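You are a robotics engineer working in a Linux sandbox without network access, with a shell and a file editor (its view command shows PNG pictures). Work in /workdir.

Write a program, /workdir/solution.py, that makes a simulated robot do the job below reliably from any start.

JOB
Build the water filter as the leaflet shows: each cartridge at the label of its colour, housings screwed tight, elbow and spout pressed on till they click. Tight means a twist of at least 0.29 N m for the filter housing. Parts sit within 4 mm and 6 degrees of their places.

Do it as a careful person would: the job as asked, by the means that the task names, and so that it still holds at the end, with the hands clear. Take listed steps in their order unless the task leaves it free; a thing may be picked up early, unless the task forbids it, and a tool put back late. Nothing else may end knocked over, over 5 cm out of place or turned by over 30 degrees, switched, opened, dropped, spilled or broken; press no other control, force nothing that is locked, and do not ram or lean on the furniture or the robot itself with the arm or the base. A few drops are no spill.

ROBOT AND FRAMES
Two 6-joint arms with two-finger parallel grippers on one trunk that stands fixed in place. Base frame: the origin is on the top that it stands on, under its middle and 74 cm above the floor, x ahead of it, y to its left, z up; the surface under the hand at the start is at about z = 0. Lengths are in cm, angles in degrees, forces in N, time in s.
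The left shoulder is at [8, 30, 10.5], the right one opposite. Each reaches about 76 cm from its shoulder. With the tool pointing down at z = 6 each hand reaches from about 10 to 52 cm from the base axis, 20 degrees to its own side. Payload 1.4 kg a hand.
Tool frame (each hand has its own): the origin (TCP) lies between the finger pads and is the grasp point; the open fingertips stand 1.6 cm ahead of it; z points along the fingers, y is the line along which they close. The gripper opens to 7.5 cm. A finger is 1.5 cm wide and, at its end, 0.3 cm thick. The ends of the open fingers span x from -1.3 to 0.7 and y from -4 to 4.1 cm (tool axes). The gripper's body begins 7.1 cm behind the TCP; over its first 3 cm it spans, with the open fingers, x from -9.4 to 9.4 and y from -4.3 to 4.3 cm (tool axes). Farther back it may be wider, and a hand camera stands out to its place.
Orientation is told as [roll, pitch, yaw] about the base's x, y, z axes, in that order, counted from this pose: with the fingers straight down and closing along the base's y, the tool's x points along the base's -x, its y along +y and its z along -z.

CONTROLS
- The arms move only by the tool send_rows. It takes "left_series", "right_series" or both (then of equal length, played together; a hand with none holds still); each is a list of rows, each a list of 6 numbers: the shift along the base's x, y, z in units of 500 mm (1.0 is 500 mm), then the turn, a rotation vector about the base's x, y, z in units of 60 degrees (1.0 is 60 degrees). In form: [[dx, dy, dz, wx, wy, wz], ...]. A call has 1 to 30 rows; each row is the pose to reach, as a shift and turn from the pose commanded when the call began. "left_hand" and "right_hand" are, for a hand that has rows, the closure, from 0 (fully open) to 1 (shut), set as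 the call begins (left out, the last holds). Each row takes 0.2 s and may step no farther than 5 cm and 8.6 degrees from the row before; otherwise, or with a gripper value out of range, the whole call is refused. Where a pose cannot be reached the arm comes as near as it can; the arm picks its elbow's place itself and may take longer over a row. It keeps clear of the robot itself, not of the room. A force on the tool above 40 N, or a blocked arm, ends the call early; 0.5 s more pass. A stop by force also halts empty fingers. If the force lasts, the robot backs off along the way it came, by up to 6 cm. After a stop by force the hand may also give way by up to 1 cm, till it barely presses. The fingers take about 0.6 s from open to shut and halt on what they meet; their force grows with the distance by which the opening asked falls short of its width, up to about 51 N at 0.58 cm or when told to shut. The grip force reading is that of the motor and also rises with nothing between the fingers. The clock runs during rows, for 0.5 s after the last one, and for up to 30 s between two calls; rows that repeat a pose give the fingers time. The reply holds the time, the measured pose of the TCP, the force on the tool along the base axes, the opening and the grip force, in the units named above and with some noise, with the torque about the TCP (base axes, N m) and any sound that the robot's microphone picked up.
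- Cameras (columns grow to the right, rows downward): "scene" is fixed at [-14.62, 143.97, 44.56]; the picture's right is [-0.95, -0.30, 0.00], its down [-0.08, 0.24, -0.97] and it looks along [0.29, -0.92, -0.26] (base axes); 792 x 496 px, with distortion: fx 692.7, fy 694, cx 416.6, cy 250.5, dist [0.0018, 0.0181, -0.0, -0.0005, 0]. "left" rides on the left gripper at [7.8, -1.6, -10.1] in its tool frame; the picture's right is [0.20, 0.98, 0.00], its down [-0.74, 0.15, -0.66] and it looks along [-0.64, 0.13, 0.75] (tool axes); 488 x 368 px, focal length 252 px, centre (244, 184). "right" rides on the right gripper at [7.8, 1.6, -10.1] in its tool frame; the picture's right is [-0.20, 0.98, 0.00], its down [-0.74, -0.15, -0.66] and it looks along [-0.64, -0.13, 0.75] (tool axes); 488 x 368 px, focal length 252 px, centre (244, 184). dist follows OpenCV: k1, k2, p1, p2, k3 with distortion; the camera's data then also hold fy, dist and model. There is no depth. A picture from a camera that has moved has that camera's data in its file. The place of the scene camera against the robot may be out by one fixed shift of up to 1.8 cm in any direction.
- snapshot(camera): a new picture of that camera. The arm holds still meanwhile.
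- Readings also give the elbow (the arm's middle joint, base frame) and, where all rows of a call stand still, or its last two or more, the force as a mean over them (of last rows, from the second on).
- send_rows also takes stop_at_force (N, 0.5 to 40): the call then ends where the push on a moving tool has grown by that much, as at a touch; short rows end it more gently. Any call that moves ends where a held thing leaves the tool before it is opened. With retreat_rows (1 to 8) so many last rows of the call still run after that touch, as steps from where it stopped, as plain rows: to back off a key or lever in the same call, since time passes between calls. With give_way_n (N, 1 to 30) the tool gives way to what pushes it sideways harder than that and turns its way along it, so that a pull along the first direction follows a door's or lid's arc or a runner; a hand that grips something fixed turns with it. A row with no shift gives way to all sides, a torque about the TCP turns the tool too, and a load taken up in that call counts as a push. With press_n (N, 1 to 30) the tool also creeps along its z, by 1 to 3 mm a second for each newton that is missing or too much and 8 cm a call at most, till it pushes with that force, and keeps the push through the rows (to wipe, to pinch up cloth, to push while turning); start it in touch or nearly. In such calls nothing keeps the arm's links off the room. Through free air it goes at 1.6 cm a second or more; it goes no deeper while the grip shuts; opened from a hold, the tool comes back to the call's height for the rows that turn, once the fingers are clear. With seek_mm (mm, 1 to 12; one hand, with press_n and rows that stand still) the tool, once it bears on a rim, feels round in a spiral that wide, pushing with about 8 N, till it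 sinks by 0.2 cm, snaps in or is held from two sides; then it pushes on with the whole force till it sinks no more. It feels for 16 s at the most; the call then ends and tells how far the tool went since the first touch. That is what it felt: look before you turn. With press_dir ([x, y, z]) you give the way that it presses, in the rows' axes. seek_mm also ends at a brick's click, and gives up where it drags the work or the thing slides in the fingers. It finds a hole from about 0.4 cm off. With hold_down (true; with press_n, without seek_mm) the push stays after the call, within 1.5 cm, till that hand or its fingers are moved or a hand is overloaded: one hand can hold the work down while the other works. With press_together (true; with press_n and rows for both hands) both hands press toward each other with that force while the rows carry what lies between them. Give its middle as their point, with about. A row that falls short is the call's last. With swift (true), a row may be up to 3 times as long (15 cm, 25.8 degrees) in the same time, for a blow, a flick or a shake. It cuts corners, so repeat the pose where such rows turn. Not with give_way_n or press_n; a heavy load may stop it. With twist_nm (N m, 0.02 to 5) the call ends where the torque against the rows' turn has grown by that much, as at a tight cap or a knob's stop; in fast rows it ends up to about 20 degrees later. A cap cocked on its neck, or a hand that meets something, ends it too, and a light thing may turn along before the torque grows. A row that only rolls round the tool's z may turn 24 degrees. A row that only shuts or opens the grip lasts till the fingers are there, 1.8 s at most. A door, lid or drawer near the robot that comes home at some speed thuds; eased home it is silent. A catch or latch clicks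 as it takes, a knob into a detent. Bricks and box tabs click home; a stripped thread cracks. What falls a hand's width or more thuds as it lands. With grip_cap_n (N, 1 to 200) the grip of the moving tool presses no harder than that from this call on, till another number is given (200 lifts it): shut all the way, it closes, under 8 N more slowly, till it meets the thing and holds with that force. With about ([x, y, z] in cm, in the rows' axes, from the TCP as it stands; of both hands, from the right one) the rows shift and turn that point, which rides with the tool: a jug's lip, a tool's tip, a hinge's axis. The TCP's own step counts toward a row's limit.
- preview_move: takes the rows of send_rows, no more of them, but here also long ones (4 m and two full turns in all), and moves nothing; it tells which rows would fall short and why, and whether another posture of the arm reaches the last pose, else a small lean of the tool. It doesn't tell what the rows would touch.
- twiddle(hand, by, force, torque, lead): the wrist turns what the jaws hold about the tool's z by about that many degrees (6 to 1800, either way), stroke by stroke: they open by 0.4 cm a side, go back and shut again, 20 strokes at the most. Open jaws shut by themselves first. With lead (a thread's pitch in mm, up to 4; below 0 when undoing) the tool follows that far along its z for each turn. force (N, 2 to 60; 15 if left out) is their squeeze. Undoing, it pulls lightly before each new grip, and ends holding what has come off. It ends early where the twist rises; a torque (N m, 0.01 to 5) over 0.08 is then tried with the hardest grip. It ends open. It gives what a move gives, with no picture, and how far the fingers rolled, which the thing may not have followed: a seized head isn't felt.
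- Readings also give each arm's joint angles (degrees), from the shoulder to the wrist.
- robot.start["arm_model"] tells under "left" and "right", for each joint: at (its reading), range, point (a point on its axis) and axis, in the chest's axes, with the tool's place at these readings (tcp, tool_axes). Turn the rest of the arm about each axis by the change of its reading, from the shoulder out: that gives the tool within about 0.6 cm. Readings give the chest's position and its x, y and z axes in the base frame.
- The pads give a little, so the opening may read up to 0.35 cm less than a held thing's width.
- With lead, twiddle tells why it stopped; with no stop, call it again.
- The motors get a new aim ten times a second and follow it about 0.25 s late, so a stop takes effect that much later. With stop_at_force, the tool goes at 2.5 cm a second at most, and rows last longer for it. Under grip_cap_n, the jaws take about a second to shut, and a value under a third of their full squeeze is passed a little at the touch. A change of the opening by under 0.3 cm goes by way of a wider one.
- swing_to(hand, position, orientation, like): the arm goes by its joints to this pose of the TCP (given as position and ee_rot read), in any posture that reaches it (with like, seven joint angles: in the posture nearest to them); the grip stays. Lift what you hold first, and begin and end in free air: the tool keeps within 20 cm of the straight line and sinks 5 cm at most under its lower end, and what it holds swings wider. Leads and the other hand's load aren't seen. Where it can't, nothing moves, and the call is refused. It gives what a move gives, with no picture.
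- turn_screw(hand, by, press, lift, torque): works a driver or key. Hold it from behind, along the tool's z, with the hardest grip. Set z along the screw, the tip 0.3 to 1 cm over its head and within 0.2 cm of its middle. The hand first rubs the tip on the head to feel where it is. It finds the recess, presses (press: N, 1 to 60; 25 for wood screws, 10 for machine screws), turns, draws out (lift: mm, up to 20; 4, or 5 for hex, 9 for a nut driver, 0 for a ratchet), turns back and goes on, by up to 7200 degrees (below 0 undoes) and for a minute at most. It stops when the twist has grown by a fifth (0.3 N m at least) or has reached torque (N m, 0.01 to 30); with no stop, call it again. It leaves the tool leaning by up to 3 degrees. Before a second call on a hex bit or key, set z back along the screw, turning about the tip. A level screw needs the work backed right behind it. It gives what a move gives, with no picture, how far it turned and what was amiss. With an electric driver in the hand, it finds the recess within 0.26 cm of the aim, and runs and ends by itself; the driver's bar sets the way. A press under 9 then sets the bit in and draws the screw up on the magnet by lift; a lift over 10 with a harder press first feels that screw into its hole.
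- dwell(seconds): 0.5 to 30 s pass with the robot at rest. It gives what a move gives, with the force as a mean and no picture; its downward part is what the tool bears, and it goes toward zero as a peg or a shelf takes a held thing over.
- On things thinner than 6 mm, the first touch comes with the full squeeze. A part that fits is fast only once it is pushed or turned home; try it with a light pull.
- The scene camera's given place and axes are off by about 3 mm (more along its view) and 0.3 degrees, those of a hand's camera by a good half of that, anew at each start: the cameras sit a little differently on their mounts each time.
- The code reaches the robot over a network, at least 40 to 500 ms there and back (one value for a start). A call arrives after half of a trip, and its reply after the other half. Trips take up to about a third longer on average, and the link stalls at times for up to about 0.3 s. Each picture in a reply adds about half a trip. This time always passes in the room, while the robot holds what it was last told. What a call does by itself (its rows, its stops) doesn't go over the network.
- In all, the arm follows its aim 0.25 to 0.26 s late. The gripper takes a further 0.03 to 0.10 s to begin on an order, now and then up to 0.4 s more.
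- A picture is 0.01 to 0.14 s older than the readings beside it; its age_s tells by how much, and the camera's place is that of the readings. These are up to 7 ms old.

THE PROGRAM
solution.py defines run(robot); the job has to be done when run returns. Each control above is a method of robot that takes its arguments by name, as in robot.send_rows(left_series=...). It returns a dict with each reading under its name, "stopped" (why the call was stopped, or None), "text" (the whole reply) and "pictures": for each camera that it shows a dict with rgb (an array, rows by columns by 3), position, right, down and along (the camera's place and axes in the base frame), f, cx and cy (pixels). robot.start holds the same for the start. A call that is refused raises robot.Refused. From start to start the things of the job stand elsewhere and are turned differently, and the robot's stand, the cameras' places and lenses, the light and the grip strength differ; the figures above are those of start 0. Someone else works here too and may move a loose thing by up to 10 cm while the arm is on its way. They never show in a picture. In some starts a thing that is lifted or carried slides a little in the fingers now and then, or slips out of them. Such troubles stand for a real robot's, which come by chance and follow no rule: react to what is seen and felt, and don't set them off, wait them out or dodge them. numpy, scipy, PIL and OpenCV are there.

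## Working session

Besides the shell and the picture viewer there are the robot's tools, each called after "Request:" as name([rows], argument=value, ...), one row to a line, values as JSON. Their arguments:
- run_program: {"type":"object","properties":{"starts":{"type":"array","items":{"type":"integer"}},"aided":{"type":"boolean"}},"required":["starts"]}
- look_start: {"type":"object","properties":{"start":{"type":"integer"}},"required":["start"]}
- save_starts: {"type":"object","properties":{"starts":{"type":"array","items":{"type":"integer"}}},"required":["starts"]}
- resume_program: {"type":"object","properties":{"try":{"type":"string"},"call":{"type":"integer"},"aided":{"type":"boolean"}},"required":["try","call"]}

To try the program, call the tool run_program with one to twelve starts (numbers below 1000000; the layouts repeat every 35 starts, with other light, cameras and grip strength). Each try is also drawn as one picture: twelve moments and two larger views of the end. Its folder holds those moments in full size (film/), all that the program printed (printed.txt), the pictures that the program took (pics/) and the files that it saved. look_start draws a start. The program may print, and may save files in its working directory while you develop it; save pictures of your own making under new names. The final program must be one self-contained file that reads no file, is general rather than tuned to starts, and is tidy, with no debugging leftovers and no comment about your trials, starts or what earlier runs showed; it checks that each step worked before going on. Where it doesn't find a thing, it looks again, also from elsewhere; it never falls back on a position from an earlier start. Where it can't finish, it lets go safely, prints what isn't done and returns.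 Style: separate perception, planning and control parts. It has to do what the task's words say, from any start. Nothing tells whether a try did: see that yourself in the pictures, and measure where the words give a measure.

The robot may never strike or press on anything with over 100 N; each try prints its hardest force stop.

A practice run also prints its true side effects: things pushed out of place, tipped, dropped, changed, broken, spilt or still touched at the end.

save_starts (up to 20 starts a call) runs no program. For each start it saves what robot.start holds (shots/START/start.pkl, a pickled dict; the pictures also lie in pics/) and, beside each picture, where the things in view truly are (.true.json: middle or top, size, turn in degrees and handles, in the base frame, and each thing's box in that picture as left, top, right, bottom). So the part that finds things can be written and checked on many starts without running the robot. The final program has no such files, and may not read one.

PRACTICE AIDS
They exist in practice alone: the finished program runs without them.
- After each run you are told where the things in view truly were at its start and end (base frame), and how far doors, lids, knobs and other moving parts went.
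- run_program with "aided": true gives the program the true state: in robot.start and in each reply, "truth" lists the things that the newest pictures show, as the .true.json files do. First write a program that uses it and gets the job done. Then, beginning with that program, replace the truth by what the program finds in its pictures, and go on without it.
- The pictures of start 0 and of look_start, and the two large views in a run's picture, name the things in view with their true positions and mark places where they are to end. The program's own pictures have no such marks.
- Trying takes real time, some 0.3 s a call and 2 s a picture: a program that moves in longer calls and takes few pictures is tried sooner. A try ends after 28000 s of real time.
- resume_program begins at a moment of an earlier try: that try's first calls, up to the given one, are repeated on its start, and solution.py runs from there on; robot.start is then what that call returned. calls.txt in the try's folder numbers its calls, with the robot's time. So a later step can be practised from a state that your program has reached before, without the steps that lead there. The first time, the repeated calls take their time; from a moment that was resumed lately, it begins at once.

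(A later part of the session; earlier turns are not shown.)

```bash
cd /workdir && cat src/j_task.py
```

```text
from i_control import *
# ======================================================================================
# The job
# ======================================================================================

SQUEEZE = {SEAL: 5, WASHER: 15, CAP: 20, HOUSING: 200, ELBOW: 200, SPOUT: 200, **dict.fromkeys(CARTRIDGES, 30)}
TWIST = 0.62  # N m as read: the 0.29 that count as tight, the joints' friction and a margin
MOST_SETBACKS = 25


class Builder:
    def __init__(self, robot):
        chest, models = np.array(robot.start["chest position"]), robot.start["arm_model"]
        self.arms = [Arm(side, chest + [*models[side]["point"][0][:2], models[side]["point"][1][2]]) for side in SIDES]
        self.world = World(self.arms)
        self.planner = Planner(self.world)
        self.driver = Driver(robot, self.arms)
        self.parked_views = []
        self.move = None

    def build(self):
        """Work through the leaflet. After a setback, put things straight and go on from how they then stand."""
        world, setbacks = self.world, 0
        self.begin()
        for _ in range(8 * len(world.steps)):
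            if not world.open_steps():
                break
            try:
                self.free_hands()
                self.advance(world.open_steps())
            except Setback as setback:
                setbacks += 1
                if self.move:
                    self.planner.shun(self.move)
                print(f"Trying again: {setback}.")
                if setbacks > MOST_SETBACKS:
                    raise

    def advance(self, steps):
        world = self.world
        if world.lost_at is not None or {MANIFOLD, *(step.kind for step in steps)} & set(world.missing()):
            self.search()
            if steps != world.open_steps():
                return
        if any(step.part for step in steps):
            self.screw(next(step for step in steps if step.part))
            return
        self.move = world.manifold and self.planner.next_move(steps)
        if not self.move:
            self.search()
            raise Setback(f"no way is found to mount the {steps[0].kind.name}")
        view = self.pick(self.move)
        if self.move.step:
            self.mount(self.move, view)
        else:
            self.put_down(self.move, self.move.target)

    # ---- Getting about ----

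    def go(self, arm, joints, opening=None):
        way = self.planner.route(arm, joints, max(arm.opening, opening or 0))
        self.driver.travel(arm, way, opening, 0.8 if self.world.load(arm) else 1.0)

    def park(self, but=None):
        for arm in self.arms:
            if arm is not but and joint_distance(arm.joints, PARKED) > 5:
                self.go(arm, PARKED)

    def draw_back(self, arm, distance):
        """Back out along the fingers, as far as the arm can."""
        way = arm.reach(arm.pose @ shift(-Z * np.linspace(0.1, distance, 10)[:, None]))
        self.driver.travel(arm, arm.within(way[:max(1, leading(arm.slack(way) > -6))], 1.2), pace=0.5)

    def grips(self, arm, kind, grasp):
        return max(grasp.width * kind.squeezed - 0.7, 0.3) < arm.opening < grasp.width + 0.6

    def free_hands(self):
        """Put back what a hand still holds, and get an empty hand clear of what it has reached for."""
        move = self.move
        if not move:
            return
        arm, thing = move.arm, move.thing
        if thing.host is arm and self.grips(arm, thing.kind, move.grasp):
            self.put_down(move, move.source)
            return
        if thing.host is arm:
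            self.world.lose(thing)
        self.move = None
        self.driver.stay(arm, move.grasp.opening)
        self.draw_back(arm, move.grasp.standoff)

    def finish(self):
        """Leave the hands empty and clear, and tell what isn't done."""
        for action in (self.free_hands, self.free_hands, self.park):
            try:
                action()
            except Setback as setback:
                print(f"While getting clear: {setback}.")
        undone = [f"{step.kind.name} at {step.place}" for step in self.world.steps if not step.done]
        print(f"Not done: {', '.join(undone)}." if undone else "The filter is built.")

    # ---- Looking ----

    def view(self, arm=None):
        return self.world.view(self.driver.picture(arm.side if arm else "scene"), arm)

    def nearest_arms(self, point):
        return sorted(self.arms, key=lambda arm: norm(arm.base - point))

    def tour(self, arms, count, focus=None, earlier=()):
        views, blinkers = [], [view for view in self.parked_views if view.arm in arms]
        for arm, stops in self.planner.lookouts(blinkers, count, focus, earlier).items():
            self.park(but=arm)
            for joints in stops:
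                self.go(arm, joints, 0.3)
                views.append(self.view(arm))
        return views

    def begin(self):
        """Find the board, the arms' errors and all things."""
        world = self.world
        world.board = find_board(self.view())
        for arm in self.arms:
            calibrate_mount(View(self.driver.picture(arm.side), arm))
            self.go(arm, PARKED)
            self.driver.stay(arm, 0.3)
        self.parked_views = [self.view(arm) for arm in self.arms]
        views = self.tour(self.arms, 7)
        calibrate_on_board(world, views)
        world.casts = colour_casts(world, views)
        take_stock(world, views)
        self.search(views)
        world.as_laid_out = False

    def search(self, views=()):
        """Look for what is missing: round the place where it was lost, then everywhere."""
        world, focus, views = self.world, self.world.lost_at, list(views)
        rounds = [(self.arms, 4, None), (self.arms, 4, None)]
        if focus is not None:
            near, far = self.nearest_arms(focus)
            rounds = [([near], 3, focus), ([far], 3, focus)] + rounds
        for arms, count, centre in rounds:
            if views and not world.missing():
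                break
            if world.glimpsed_at is not None:
                views += self.tour([self.nearest_arms(world.glimpsed_at)[0]], 2, world.glimpsed_at)
                take_stock(world, views)
            if not views or world.missing():
                views += self.tour(arms, count, centre, views)
                take_stock(world, views)
        world.uncharted, world.lost_at, world.glimpsed_at = [], None, None

    # ---- Taking and putting ----

    def pick(self, move):
        """Take a thing and lift it. Gives the view of it in the fingers."""
        thing, arm, grasp, driver = move.thing, move.arm, move.grasp, self.driver
        hold = inverse(thing.pose) @ move.source
        self.park(but=arm)
        self.go(arm, self.planner.lead_in(arm, move.source @ grasp.pose, grasp), grasp.opening)
        for backs in ([grasp.standoff - 0.7], [0.7, 0.0]):
            if not sight(self.world, self.view(arm), thing):
                self.world.lose(thing)
                raise Setback(f"the {thing.kind.name} isn't where it was")
            if norm(place_of(thing.pose @ hold - move.source)) > 1.5:
                raise Setback(f"the {thing.kind.name} has moved")
            for back in backs:
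                driver.settle(arm, thing.pose @ hold @ grasp.pose @ shift(-Z * back), 0.12 + 0.25 * back)
        move.source = thing.pose @ hold
        driver.grip(arm, SQUEEZE[thing.kind])
        if not self.grips(arm, thing.kind, grasp):
            raise Setback(f"the fingers have missed the {thing.kind.name}")
        seat = inverse(arm.pose) @ move.source
        thing.host, thing.seat = arm, shift(-Y * place_of(seat @ grasp.pose)) @ seat
        lift = np.clip(move.step.entry + 1 - self.off_seat(move)[2], 0.5, LIFT) if self.over_seat(move) else LIFT
        driver.glide(arm, shift(Z * lift) @ arm.pose, pace=0.3)
        return self.look_at_load(move)

    def off_seat(self, move):
        """Where a part is, counted from its seat."""
        return place_of(inverse(self.world.manifold.pose @ move.step.seat) @ move.thing.pose)

    def over_seat(self, move):
        return move.step is not None and norm(self.off_seat(move)[:2]) < 3

    def look_at_load(self, move):
        if not self.grips(move.arm, move.thing.kind, move.grasp):
            raise Setback(f"the {move.thing.kind.name} has slipped out")
        view = self.view(move.arm)
        sight_held(self.world, view, move.thing)
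        return view

    def let_go(self, move):
        """Open the fingers and back out. Gives the view of the thing that was left."""
        self.driver.stay(move.arm, move.grasp.opening)
        pose = move.thing.pose
        move.thing.rest_on(self.world.landmark(move.thing.kind, pose), pose)
        self.draw_back(move.arm, move.grasp.standoff)
        self.move = None
        return self.view(move.arm)

    def put_down(self, move, pose):
        thing, arm = move.thing, move.arm
        self.go(arm, arm.within(arm.reach(shift(Z * LIFT) @ pose @ inverse(thing.seat))))
        self.look_at_load(move)
        self.driver.press(arm, shift(-Z * 0.1) @ pose @ inverse(thing.seat))
        if not sight(self.world, self.let_go(move), thing):
            self.world.lose(thing)

    def mount(self, move, view):
        """Bring the part in the fingers into its seat, let go, and see that it sits there."""
        thing, arm, step, world, driver = move.thing, move.arm, move.step, self.world, self.driver
        seat = inverse(world.manifold.pose) @ move.target
        seat[:3, 3] = place_of(step.seat)

        def tool_at(height, aside=(0, 0)):
            return world.manifold.pose @ shift([*aside, height]) @ seat @ inverse(thing.seat)

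        def look():
            return sight_assembly(world, self.look_at_load(move))

        def approach():
            for share in (0.32, 0.6):
                self.go(arm, self.planner.vantage(view, tool_at(step.entry + HOVER), share))
                if look():
                    break
            else:
                world.lost_at = world.manifold.middle
                raise Setback("the manifold isn't where it was")
            if norm(place_of(tool_at(step.entry + HOVER) - arm.pose)) > 2:
                self.go(arm, driver.line(arm, tool_at(step.entry + HOVER))[-1])
                look()

        driver.sounds.clear()
        for count in (7, 16, 30):
            if not (thing.kind in RINGS and self.over_seat(move)):
                approach()
            for above in (0.9, 0.35):
                driver.settle(arm, tool_at(step.entry + above), 0.15, place_of(thing.seat))
                look()
            sight_line = place_of(inverse(world.manifold.pose @ step.seat) @ arm.pose @ arm.mount)
            if any(self.slide_on(move, tool_at, aside) for aside in trial_offsets(sight_line)[:count]):
                break
        else:
            raise Setback(f"the {thing.kind.name} doesn't go on")
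        inspect(world, self.let_go(move), thing, step)
        if not step.part:
            raise Setback(f"the {thing.kind.name} doesn't sit right")

    def slide_on(self, move, tool_at, aside):
        """Lower the part till it is home, and tell whether that worked. If it catches, lift it clear again."""
        thing, arm, step, driver = move.thing, move.arm, move.step, self.driver
        ring = thing.kind in RINGS

        def sinks_to(level):
            if self.off_seat(move)[2] > level + 0.25:
                driver.press(arm, tool_at(level, aside))
                if ring:
                    self.look_at_load(move)
            tipped = ring and angle_between(axis_of(thing.pose), axis_of(self.world.manifold.pose)) > 6
            return self.off_seat(move)[2] < level + 0.42 and not tipped

        if any(aside):
            driver.settle(arm, tool_at(step.entry + 0.3, aside), 0.13, place_of(thing.seat), 2)
        if not self.grips(arm, thing.kind, move.grasp):
            raise Setback(f"the {thing.kind.name} has slipped out")
        driver.press(arm, tool_at(step.entry - 0.3, aside))
        if sinks_to(step.entry - 0.9) and sinks_to(1.2):
            driver.press(arm, tool_at(move.grasp.drop or -0.25, aside))
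            if ring or thing.kind.round and self.off_seat(move)[2] < 0.42:
                return True
            if not thing.kind.round and self.off_seat(move)[2] < 0.75 and self.click_on(move, tool_at, aside):
                return True
        rise = max(0.6, step.entry + 0.6 + 0.5 * ring - self.off_seat(move)[2])
        driver.glide(arm, shift(Z * rise) @ arm.pose, pace=0.3)
        self.look_at_load(move)
        return False

    def click_on(self, move, tool_at, aside):
        """Press ever harder till the part clicks. Tells whether it has."""
        arm, step, driver = move.arm, move.step, self.driver
        for depth in (0.8, 1.6, 2.6, 3.6, 4.6):
            if not driver.heard("snap", "click"):
                driver.press(arm, tool_at(-depth, aside), 25)
        step.clicked = driver.heard("snap", "click")
        driver.follow(arm, driver.line(arm, shift(Z * 0.05) @ arm.pose))
        return step.clicked

    # ---- Screwing ----

    def screw(self, step):
        """Turn a housing that stands on its thread, stroke by stroke, till it is tight."""
        housing, driver = step.part, self.driver
        arm, grasp, first, last, door = self.planner.strokes(housing)
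        wide, turned = grasp.width + 1.3, 0.0

        def tool_at(angle):
            return housing.pose @ turn(Z, angle) @ grasp.pose

        def angle_now():
            middle = (first + last) / 2
            return middle + heading((inverse(tool_at(middle) @ inverse(grasp.pose)) @ arm.pose @ inverse(grasp.pose))[:, 0])

        def arc(angles):
            return arm.reach(housing.pose @ turn(Z, angles) @ inverse(housing.pose) @ arm.pose)

        self.park(but=arm)
        self.go(arm, arm.reach(tool_at(door) @ shift(-4 * Z)), wide)
        inspect(self.world, self.view(arm), housing, step)
        if not step.part:
            raise Setback("the housing doesn't stand on its thread")
        self.move = Move(housing, arm, grasp, housing.pose, housing.pose, 0.0)
        driver.glide(arm, tool_at(door))
        while not step.tight:
            if turned > 8 * 360:
                raise Setback("the housing doesn't get tight")
            driver.travel(arm, arm.reach(tool_at(np.linspace(angle_now(), first, 20))))
            driver.settle(arm, tool_at(first), 0.25)
            driver.grip(arm, SQUEEZE[HOUSING])
            if not self.grips(arm, HOUSING, grasp):
                raise Setback("the fingers have missed the housing")
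            share = np.linspace(0, 1, int((first - last) / (7 if turned < 600 else 4.5)) + 2)[1:]
            sinking = shift(-Z * (np.minimum(3 * share, 0.4) + share * THREAD_PITCH * (first - last) / 360)[:, None])
            if driver.wind(arm, arm.reach(sinking @ arm.tool(arc(share * (last - first)))), twist_nm=0.4):
                for _ in range(7):
                    driver.wind(arm, arc([-1, -2, -2, -2]))
                    step.tight = driver.torque(arm) @ axis_of(housing.pose) > TWIST
                    if step.tight:
                        break
            turned += first - angle_now()
            housing.seat[2, 3] = max(TIGHT_FOOT, housing.seat[2, 3] - THREAD_PITCH * (first - angle_now()) / 360)
            driver.follow(arm, driver.line(arm, shift(Z * 0.02) @ arm.pose), wide)
        driver.travel(arm, arm.reach(tool_at(np.linspace(angle_now(), door, 20))))
        self.draw_back(arm, 4)
        self.move = None
        inspect(self.world, self.view(arm), housing, step)


def run(robot):
    builder = Builder(robot)
    try:
        builder.build()
    except Setback as setback:
        print(f"Giving up: {setback}.")
    builder.finish()
```

```bash
cd /workdir && sed -n 160,195p src/h_plan.py && cat src/g_track.py src/e_world.py
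```

```text
        guarded[:, 0] = arm.camera_gap(joints)
        return np.minimum(ball_gaps(centres, radii, solids, far), guarded), radii

    def room(self, arm, joints, hand, solids):
        """How far each posture keeps from all solids; minus infinity if it is out of reach."""
        return np.where(arm.slack(joints) > -3, self.gaps(arm, joints, hand, solids)[0].min(1), -np.inf)

    def posture_costs(self, arm, tools, hand, solids):
        """The cost of each series of tool poses (series x poses); infinite if one is out of reach or not clear."""
        costs = np.full(len(tools), np.inf)
        able = np.flatnonzero(arm.slack(arm.reach(tools[:, 0])) > 0)
        if len(able):
            joints = arm.reach(tools[able])
            fine = (arm.slack(joints).min(1) > 0) & (self.gaps(arm, joints[:, 0], hand, solids, 0.1)[0].min(1) > 0)
            able, joints = able[fine], joints[fine]
        if len(able):
            gaps, radii = self.gaps(arm, joints.reshape(-1, 6), hand, solids)
            gaps = gaps.reshape(len(able), -1, len(radii)).min(1)
            tight = np.clip(1 - gaps / (0.3 + 0.5 * radii), 0, 1)[:, radii > 0.5].max(1)
            yaw, _, elbow, _, lean, roll = joints[:, 0].T
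            stretch = np.maximum(0, 60 - elbow) / 20 + (roll / 110) ** 2 + (lean / 60) ** 2 + (yaw / 100) ** 6
            strain = np.maximum(0, 1 - arm.slack(joints).min(1) / 3)
            unlucky = sum(np.exp(-(joint_distance(joints[:, 0], other) / 35) ** 2) for other in self.mishaps[arm])
            costs[able] = np.where(gaps.min(1) > 0, 3 * tight + stretch + strain + 3 * unlucky, np.inf)
        return costs

    def holds(self, thing, pose, ignore=(), rise=LIFT, leaving=True):
        grasps, poses = GRASPS[thing.kind], alike(thing.kind, pose)
        tools = np.array([ways(shift(Z * grasp.drop * leaving) @ poses @ grasp.pose, grasp.standoff, rise)
                          for grasp in grasps])
        squeezed = 1 if leaving or self.world.over_manifold(thing.middle) else thing.kind.squeezed
        slant = np.abs(tools[:, :, 0, 2, 1])
        costs = np.full((len(self.world.arms), *slant.shape), np.inf)
        for arm, own in zip(self.world.arms, costs):
            solids = self.obstacles(arm, (thing, *ignore), alone=True)
            for width, opening in {(grasp.width, grasp.opening) for grasp in grasps}:
from f_detect import *
# ======================================================================================
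# Perception 5: following known things from picture to picture
# ======================================================================================


def convincing(fit, kind):
    enough = 10 if kind is not MANIFOLD else 25 if fit.support > 0.8 else 60
    return fit.support > 0.5 * kind.clarity and fit.count > enough


def refit(world, view, thing, pose, stiffness, candidates):
    """Fit a thing near a pose; if that fits badly, also from the best-looking of some other poses."""
    def better(new, old):
        return new if new.count > 1.1 * old.count and new.support > old.support + 0.06 else old

    contours = thing.kind.held_contours(thing.host.opening) if isinstance(thing.host, Arm) else thing.kind.contours
    hidden = world.hidden(view, thing)
    fit = fit_body([view], contours, pose, stiffness, [hidden])
    fit = better(fit_body([view], contours, pose, stiffness, [hidden], reaches=(14, 10, 7, 4, 3, 2)), fit)
    if fit.traces and fit.support < 0.7 * thing.kind.clarity and len(candidates):
        for i in np.argsort(-rank_poses(view, contours, pose, candidates, hidden))[:3]:
            other = fit_body([view], contours, candidates[i], stiffness, [hidden])
            if other.support > fit.support + 0.12:
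                fit = better(other, fit)
    return fit


def around(pose, distance, count=15):
    steps = np.linspace(-distance, distance, count)
    return shift(grid(steps, steps, [0])) @ pose


def sight(world, view, thing):
    """Look for a resting thing near its known place. If it is seen, its pose becomes the one that this view tells."""
    mark = thing.host
    view.refresh()
    doubt = mark.covariance + inverse(leash(thing.kind, mark.pose, [0.25, 0.25, 0.12, 0.3, 0.3, 0.5]))
    fit = refit(world, view, thing, mark.pose, inverse(doubt), around(mark.pose, 1.5))
    if not convincing(fit, thing.kind):
        return None
    step = step_of(inverse(mark.pose) @ fit.pose)
    if step @ inverse(doubt) @ step > 5:
        mark = world.landmark(thing.kind, fit.pose)
    in_camera = inverse(view.pose) @ fit.pose
    world.atlas.note(mark, view, fit)
    world.atlas.adjust()
    view.refresh()
    thing.rest_on(mark, view.pose @ in_camera)
    return fit


def sight_assembly(world, view):
    """Look for the manifold or, where it doesn't show, for the parts that stand on it. Tells whether it was seen."""
    manifold = world.manifold
    if sight(world, view, manifold):
        return True
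    weight, pull = np.eye(3) / 0.2 ** 2, np.zeros(3)
    for thing in world.things:
        if thing.host is manifold and thing.middle[2] > manifold.middle[2] + 2:
            fit = refit(world, view, thing, thing.pose, leash(thing.kind, thing.pose, [0.3, 0.3, 0.2, 1, 1, 1]), [])
            if convincing(fit, thing.kind):
                axes = fit.pose[:3, :3]
                own = inverse(axes @ inverse(fit.information[:3, :3] + np.eye(3)) @ axes.T + np.eye(3) * 0.06 ** 2)
                weight, pull = weight + own, pull + own @ place_of(fit.pose - thing.pose)
    manifold.rest_on(manifold.host, shift(np.linalg.solve(weight, pull)) @ manifold.pose)
    return pull.any()


def sight_held(world, view, thing):
    """Find how a thing sits in the fingers, unless other things hide too much of it."""
    across = unit(np.cross(Y, axis_of(thing.seat)))
    grip = frame(across, np.cross(axis_of(thing.seat), across), axis_of(thing.seat), [0, 0, 0])
    stiffness = leash(thing.kind, inverse(grip) @ thing.seat, [0.3, 0.25, 0.08, 1.0, 2.0, 3.0])
    view.refresh()
    view = copy.copy(view)
    view.blocked = view.cover(view.arm.gripper(before_load=True), 2)
    whole, shown = (trace(view, thing.kind.contours, thing.pose, mask) for mask in (None, world.hidden(view, thing)))
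    if shown.weights.sum() < min(0.92 * whole.weights.sum(), 60):
        return
    slides = nudge(grid(np.linspace(-1, 1, 9), [0], np.linspace(-0.5, 1.5, 9), [0], np.linspace(-24, 24, 13), [0]))
    fit = refit(world, view, thing, thing.pose, stiffness, view.arm.pose @ slides @ thing.seat)
    if convincing(fit, thing.kind):
        thing.rest_on(view.arm, fit.pose)


def sits_in(world, pose, step):
    """Whether a part at this pose is in the step's seat."""
    off = inverse(world.manifold.pose @ step.seat) @ pose
    askew = angle_between(axis_of(off), Z) if step.kind.round else norm(turn_of(off))
    low = -1.2 < off[2, 3] < (0.27 if step.kind is SEAL else 0.4)
    return norm(off[:2, 3]) < 0.5 and low and askew < 6 and (step.clicked or step.kind.round)


def ways_to_catch(step):
    """The poses, counted from its seat, in which a part may hang on what it should slide over: level, or cocked."""
    round_about = turn(Z, np.arange(0, 360, 45))
    cocked = shift(Z * (step.entry - step.kind.radius * 0.27)) @ turn(Y, 18)
    return np.vstack([[shift(Z * step.entry)], round_about @ cocked @ inverse(round_about)])


def inspect(world, view, thing, step):
    """See whether a part sits in its seat. It then rests on the manifold; if not, it is loose, or lost."""
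    step.part = None
    if thing.host is not world.manifold:
        thing.host, thing.seat = world.manifold, step.seat.copy()
    sight_assembly(world, view)
    expected, stiffness = thing.pose, leash(thing.kind, thing.pose, [0.15, 0.15, 0.2, 2, 2, 4])
    fit = refit(world, view, thing, expected, stiffness, [])
    if fit.support < 0.75 * thing.kind.clarity:
        hidden = [world.hidden(view, thing) * (thing.kind is not SEAL)]
        for pose in expected @ ways_to_catch(step):
            other = fit_body([view], thing.kind.contours, pose, stiffness / 4, hidden)
            if other.support > max(fit.support + 0.1, 0.7 * thing.kind.clarity) and other.count > fit.count:
                fit = other
    if not convincing(fit, thing.kind):
        world.lose(thing)
    elif sits_in(world, fit.pose, step):
        step.part = thing
    else:
        thing.rest_on(world.landmark(thing.kind, fit.pose), fit.pose)


def chart(world, views, things):
    """Add what the views show of these resting things to the atlas."""
    marks = [thing.host for thing in things]
    earlier = [sighting for sighting in world.atlas.sightings
               if sighting.landmark not in marks or all(sighting.joints is not view.joints for view in views)]
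    for reaches in ((6, 4, 3), (3, 2)):
        world.atlas.sightings = list(earlier)
        for view, thing in itertools.product(views, things):
            mark = thing.host
            if norm(thing.middle - view.eye) > 55 or view.depth(thing.middle) < 5:
                continue
            if thing.kind is not MANIFOLD and not view.shows(view.project(thing.middle)):
                continue
            doubt = mark.covariance + inverse(leash(thing.kind, mark.pose, [0.3, 0.3, 0.2, 0.5, 0.5, 0.5]))
            fit = fit_body([view], thing.kind.contours, mark.pose, inverse(doubt), [world.hidden(view, thing)],
                           reaches=reaches)
            if convincing(fit, thing.kind):
                world.atlas.note(mark, view, fit)
        world.atlas.adjust((8, 4, 2, 2))
        for view in views:
            view.refresh()
    for thing in things:
        thing.seat = np.eye(4)
from d_parts import *
# ======================================================================================
# Perception 3: what is known of the workplace
# ======================================================================================


TALLEST = 14.5  # no loose thing stands higher


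class Setback(Exception):
    """Something didn't go as planned."""


@dataclass(eq=False)
class Thing:
    """A thing and what it rests on: a landmark of its own, the manifold or an arm."""
    kind: Kind
    host: object
    seat: np.ndarray = field(default_factory=lambda: np.eye(4))

    @property
    def pose(self):
        return self.host.pose @ self.seat

    @property
    def middle(self):
        return place_of(self.pose @ shift(Z * self.kind.height / 2))

    def solids(self):
        pose = self.pose
        return [solid.moved(pose) for solid in self.kind.solids]

    def rest_on(self, host, pose):
        self.host, self.seat = host, inverse(host.pose) @ pose


def leash(kind, pose, spread):
    """A tether that also keeps a round thing from spinning, which no picture would show."""
    return tether(pose, spread) + np.diag([0, 0, 0, 0, 0, 100.0 * kind.round])


def adrift(kind, pose):
    """A landmark for a thing of which it isn't known what it rests on."""
    return Landmark(pose, pose, leash(kind, pose, [2, 2, 0.4, 8, 8, 20]))


class World:
    def __init__(self, arms):
        self.arms = arms
        self.atlas = Atlas(arms)
        self.board = None
        self.easel = None
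        self.manifold = None
        self.things = []
        self.uncharted = [block([-200, -200, 0], [200, 200, TALLEST])]  # where things may stand unseen
        self.as_laid_out = True  # no part can have fallen yet
        self.lost_at = None
        self.glimpsed_at = None  # where a missing thing has shown, but not well enough
        self.casts = {}  # the board's hue in each hand's camera
        self.stages = leaflet()
        self.steps = [step for stage in self.stages for step in stage]

    def open_steps(self):
        """What is left of the first stage that isn't done."""
        left = ([step for step in stage if not step.done] for stage in self.stages)
        return next(filter(None, left), [])

    def missing(self):
        """The kind of each thing whose place isn't known."""
        needed = Counter([MANIFOLD] + [step.kind for step in self.steps])
        return list((needed - Counter(thing.kind for thing in self.things)).elements())

    def lose(self, thing):
        self.things.remove(thing)
        self.lost_at = thing.middle
        self.uncharted = [post(14, 0, min(thing.kind.height + 2, TALLEST)).moved(shift(thing.middle * [1, 1, 0]))]

    def load(self, arm):
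        return next((thing for thing in self.things if thing.host is arm), None)

    def loose(self, kind=None):
        return [thing for thing in self.things
                if isinstance(thing.host, Landmark) and thing is not self.manifold and kind in (None, thing.kind)]

    def fixtures(self):
        """The walls, the table's edges and the leaflet on its stand, which lie round the board, and the robot's stand."""
        room = [block([37.5, -200, 0], [80, 200, 200]), block([-200, -100, 0], [200, -58.5, 200]),
                block([-200, 60, 0], [200, 200, 5])]
        easels = [self.easel.pose] if self.easel else self.board.pose @ shift(grid([18.5], (-7, 7), [0]))
        return ([solid.moved(self.board.pose) for solid in room] + stand_solids(self.arms)
                + [solid.moved(pose) for solid in EASEL.solids for pose in easels])

    def furniture(self):
        return [block([-200, -200, -20], [200, 200, 0])] + self.board.solids() + self.fixtures() + self.uncharted

    def floor(self, points):
        """The height of the table, the board or one of its rests under each point."""
        heights = np.zeros(points.shape[:-1])
        for solid, top in zip(self.board.solids(), [BOARD_TOP] + 6 * [REST_TOP]):
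            heights[solid.distance(points * [1, 1, 0]) < 0] = top
        return heights

    def over_manifold(self, points):
        """Which points lie on or above the manifold's top face."""
        return self.manifold.solids()[0].distance(points * [1, 1, 0] + Z * (self.manifold.pose[2, 3] - 1.5)) < 0

    def rests(self, kind, pose, doubt=0.4):
        """How a part that stands at about this pose may rest: on the board, leaning on its edge, or on the table."""
        below = place_of(pose) * [1, 1, 0] - 50 * Z
        beyond, *probes = self.board.solids()[0].distance(below + 0.01 * np.array([0 * Z, X, Y, Z]))
        upright = shift(place_of(pose) * [1, 1, 0]) @ swing(axis_of(pose), Z) @ turn(turn_of(pose))
        poses = []
        if beyond < doubt:
            heights = self.floor(below + lathe([(0.3, 0), (kind.radius / 2, 0)])).reshape(2, -1).clip(BOARD_TOP)
            poses += [shift(Z * height) @ upright for height in sorted({heights[0].min(), heights.max()})]
        if -doubt < beyond < kind.radius + doubt:
            sine = min(BOARD_TOP / (kind.radius + np.clip(beyond, 0, kind.radius)), 0.5)
            lean = turn(np.cross(Z, unit(probes - beyond)), np.degrees(np.arcsin(sine)))
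            poses.append(shift(Z * kind.radius * sine) @ about(place_of(upright), lean) @ upright)
        return poses + [upright] * int(beyond > kind.radius - doubt)

    def landmark(self, kind, pose):
        """A landmark for a thing seen at this pose. Where the ground tells its height and tilt, they are kept to."""
        if kind is MANIFOLD or kind.may_lie and lying(pose):
            up, feet, rise = Z, grid((-16, 16), (-5, 5), [0]), MANIFOLD_DEPTH
            if lying(pose):
                up, feet, rise = axis_of(pose) * [1, 1, 0], grid([0], [0], np.arange(-0.5, kind.height + 1)), kind.radius
            level = about(place_of(pose), swing(axis_of(pose), up)) @ pose
            heights = self.floor(carry(level, feet))
            level[2, 3] = heights[0] + rise
            rests = [] if np.ptp(heights) else [level]
        else:
            rests = self.rests(kind, pose)
        rest = min(rests, default=None,
                   key=lambda rest: angle_between(axis_of(rest), axis_of(pose)) + 3 * abs(rest[2, 3] - pose[2, 3]))
        if rest is None or pose[2, 3] > rest[2, 3] + 1.0 or angle_between(axis_of(rest), axis_of(pose)) > 12:
            return adrift(kind, pose)
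        height, tilt = (0.2, 4) if len(rests) > 1 else (0.1, 1.5) if 0.6 < rest[2, 2] < 0.999 else (0.04, 0.3)
        return Landmark(pose, rest, leash(kind, rest, [2, 2, height, tilt, tilt, 20]))

    def view(self, picture, arm=None):
        """The view of a picture just taken, with what the robot hides in it."""
        view = View(picture, arm)
        others = [other for other in self.arms if other is not arm]
        solids = stand_solids(self.arms) + [solid for other in others for solid in other.solids(other.joints)]
        view.blocked = view.cover([solid.cloud() for solid in solids + (arm.solids(arm.joints)[:1] if arm else [])])
        view.blocked |= view.cover([piece for each in self.arms for piece in each.gripper()], 5)
        return view

    def hidden_by_load(self, view):
        load = self.load(view.arm)
        tool = view.arm.tool(view.joints)
        return view.cover([solid.moved(tool @ load.seat).cloud() for solid in load.kind.solids] if load else [], 3)

    def hidden(self, view, target):
        """The mask of what other things may hide of the target."""
        def covers(thing):
            if target in (self.manifold, self.board) or thing.host is view.arm:
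                return True
            if thing is self.manifold and (target.host is view.arm or self.over_manifold(target.middle)):
                return False
            offset = thing.middle - target.middle
            if norm(offset[:2]) < 1.5:
                outer = thing.kind is HOUSING or target.kind is not HOUSING and offset[2] > 0
                return outer and target.host is not view.arm
            nearer = norm((thing.middle - view.eye)[:2]) < norm((target.middle - view.eye)[:2])
            return nearer and 2 * offset[2] + thing.kind.height + target.kind.height > 0

        mask = view.cover([solid.cloud() for thing in self.things if thing is not target and covers(thing)
                           for solid in thing.solids()], 3)
        if target.kind is SEAL and target.host is self.manifold:
            mask |= view.cover([carry(target.pose, circle(2.38, BOSS_TOP))])
        return mask
```

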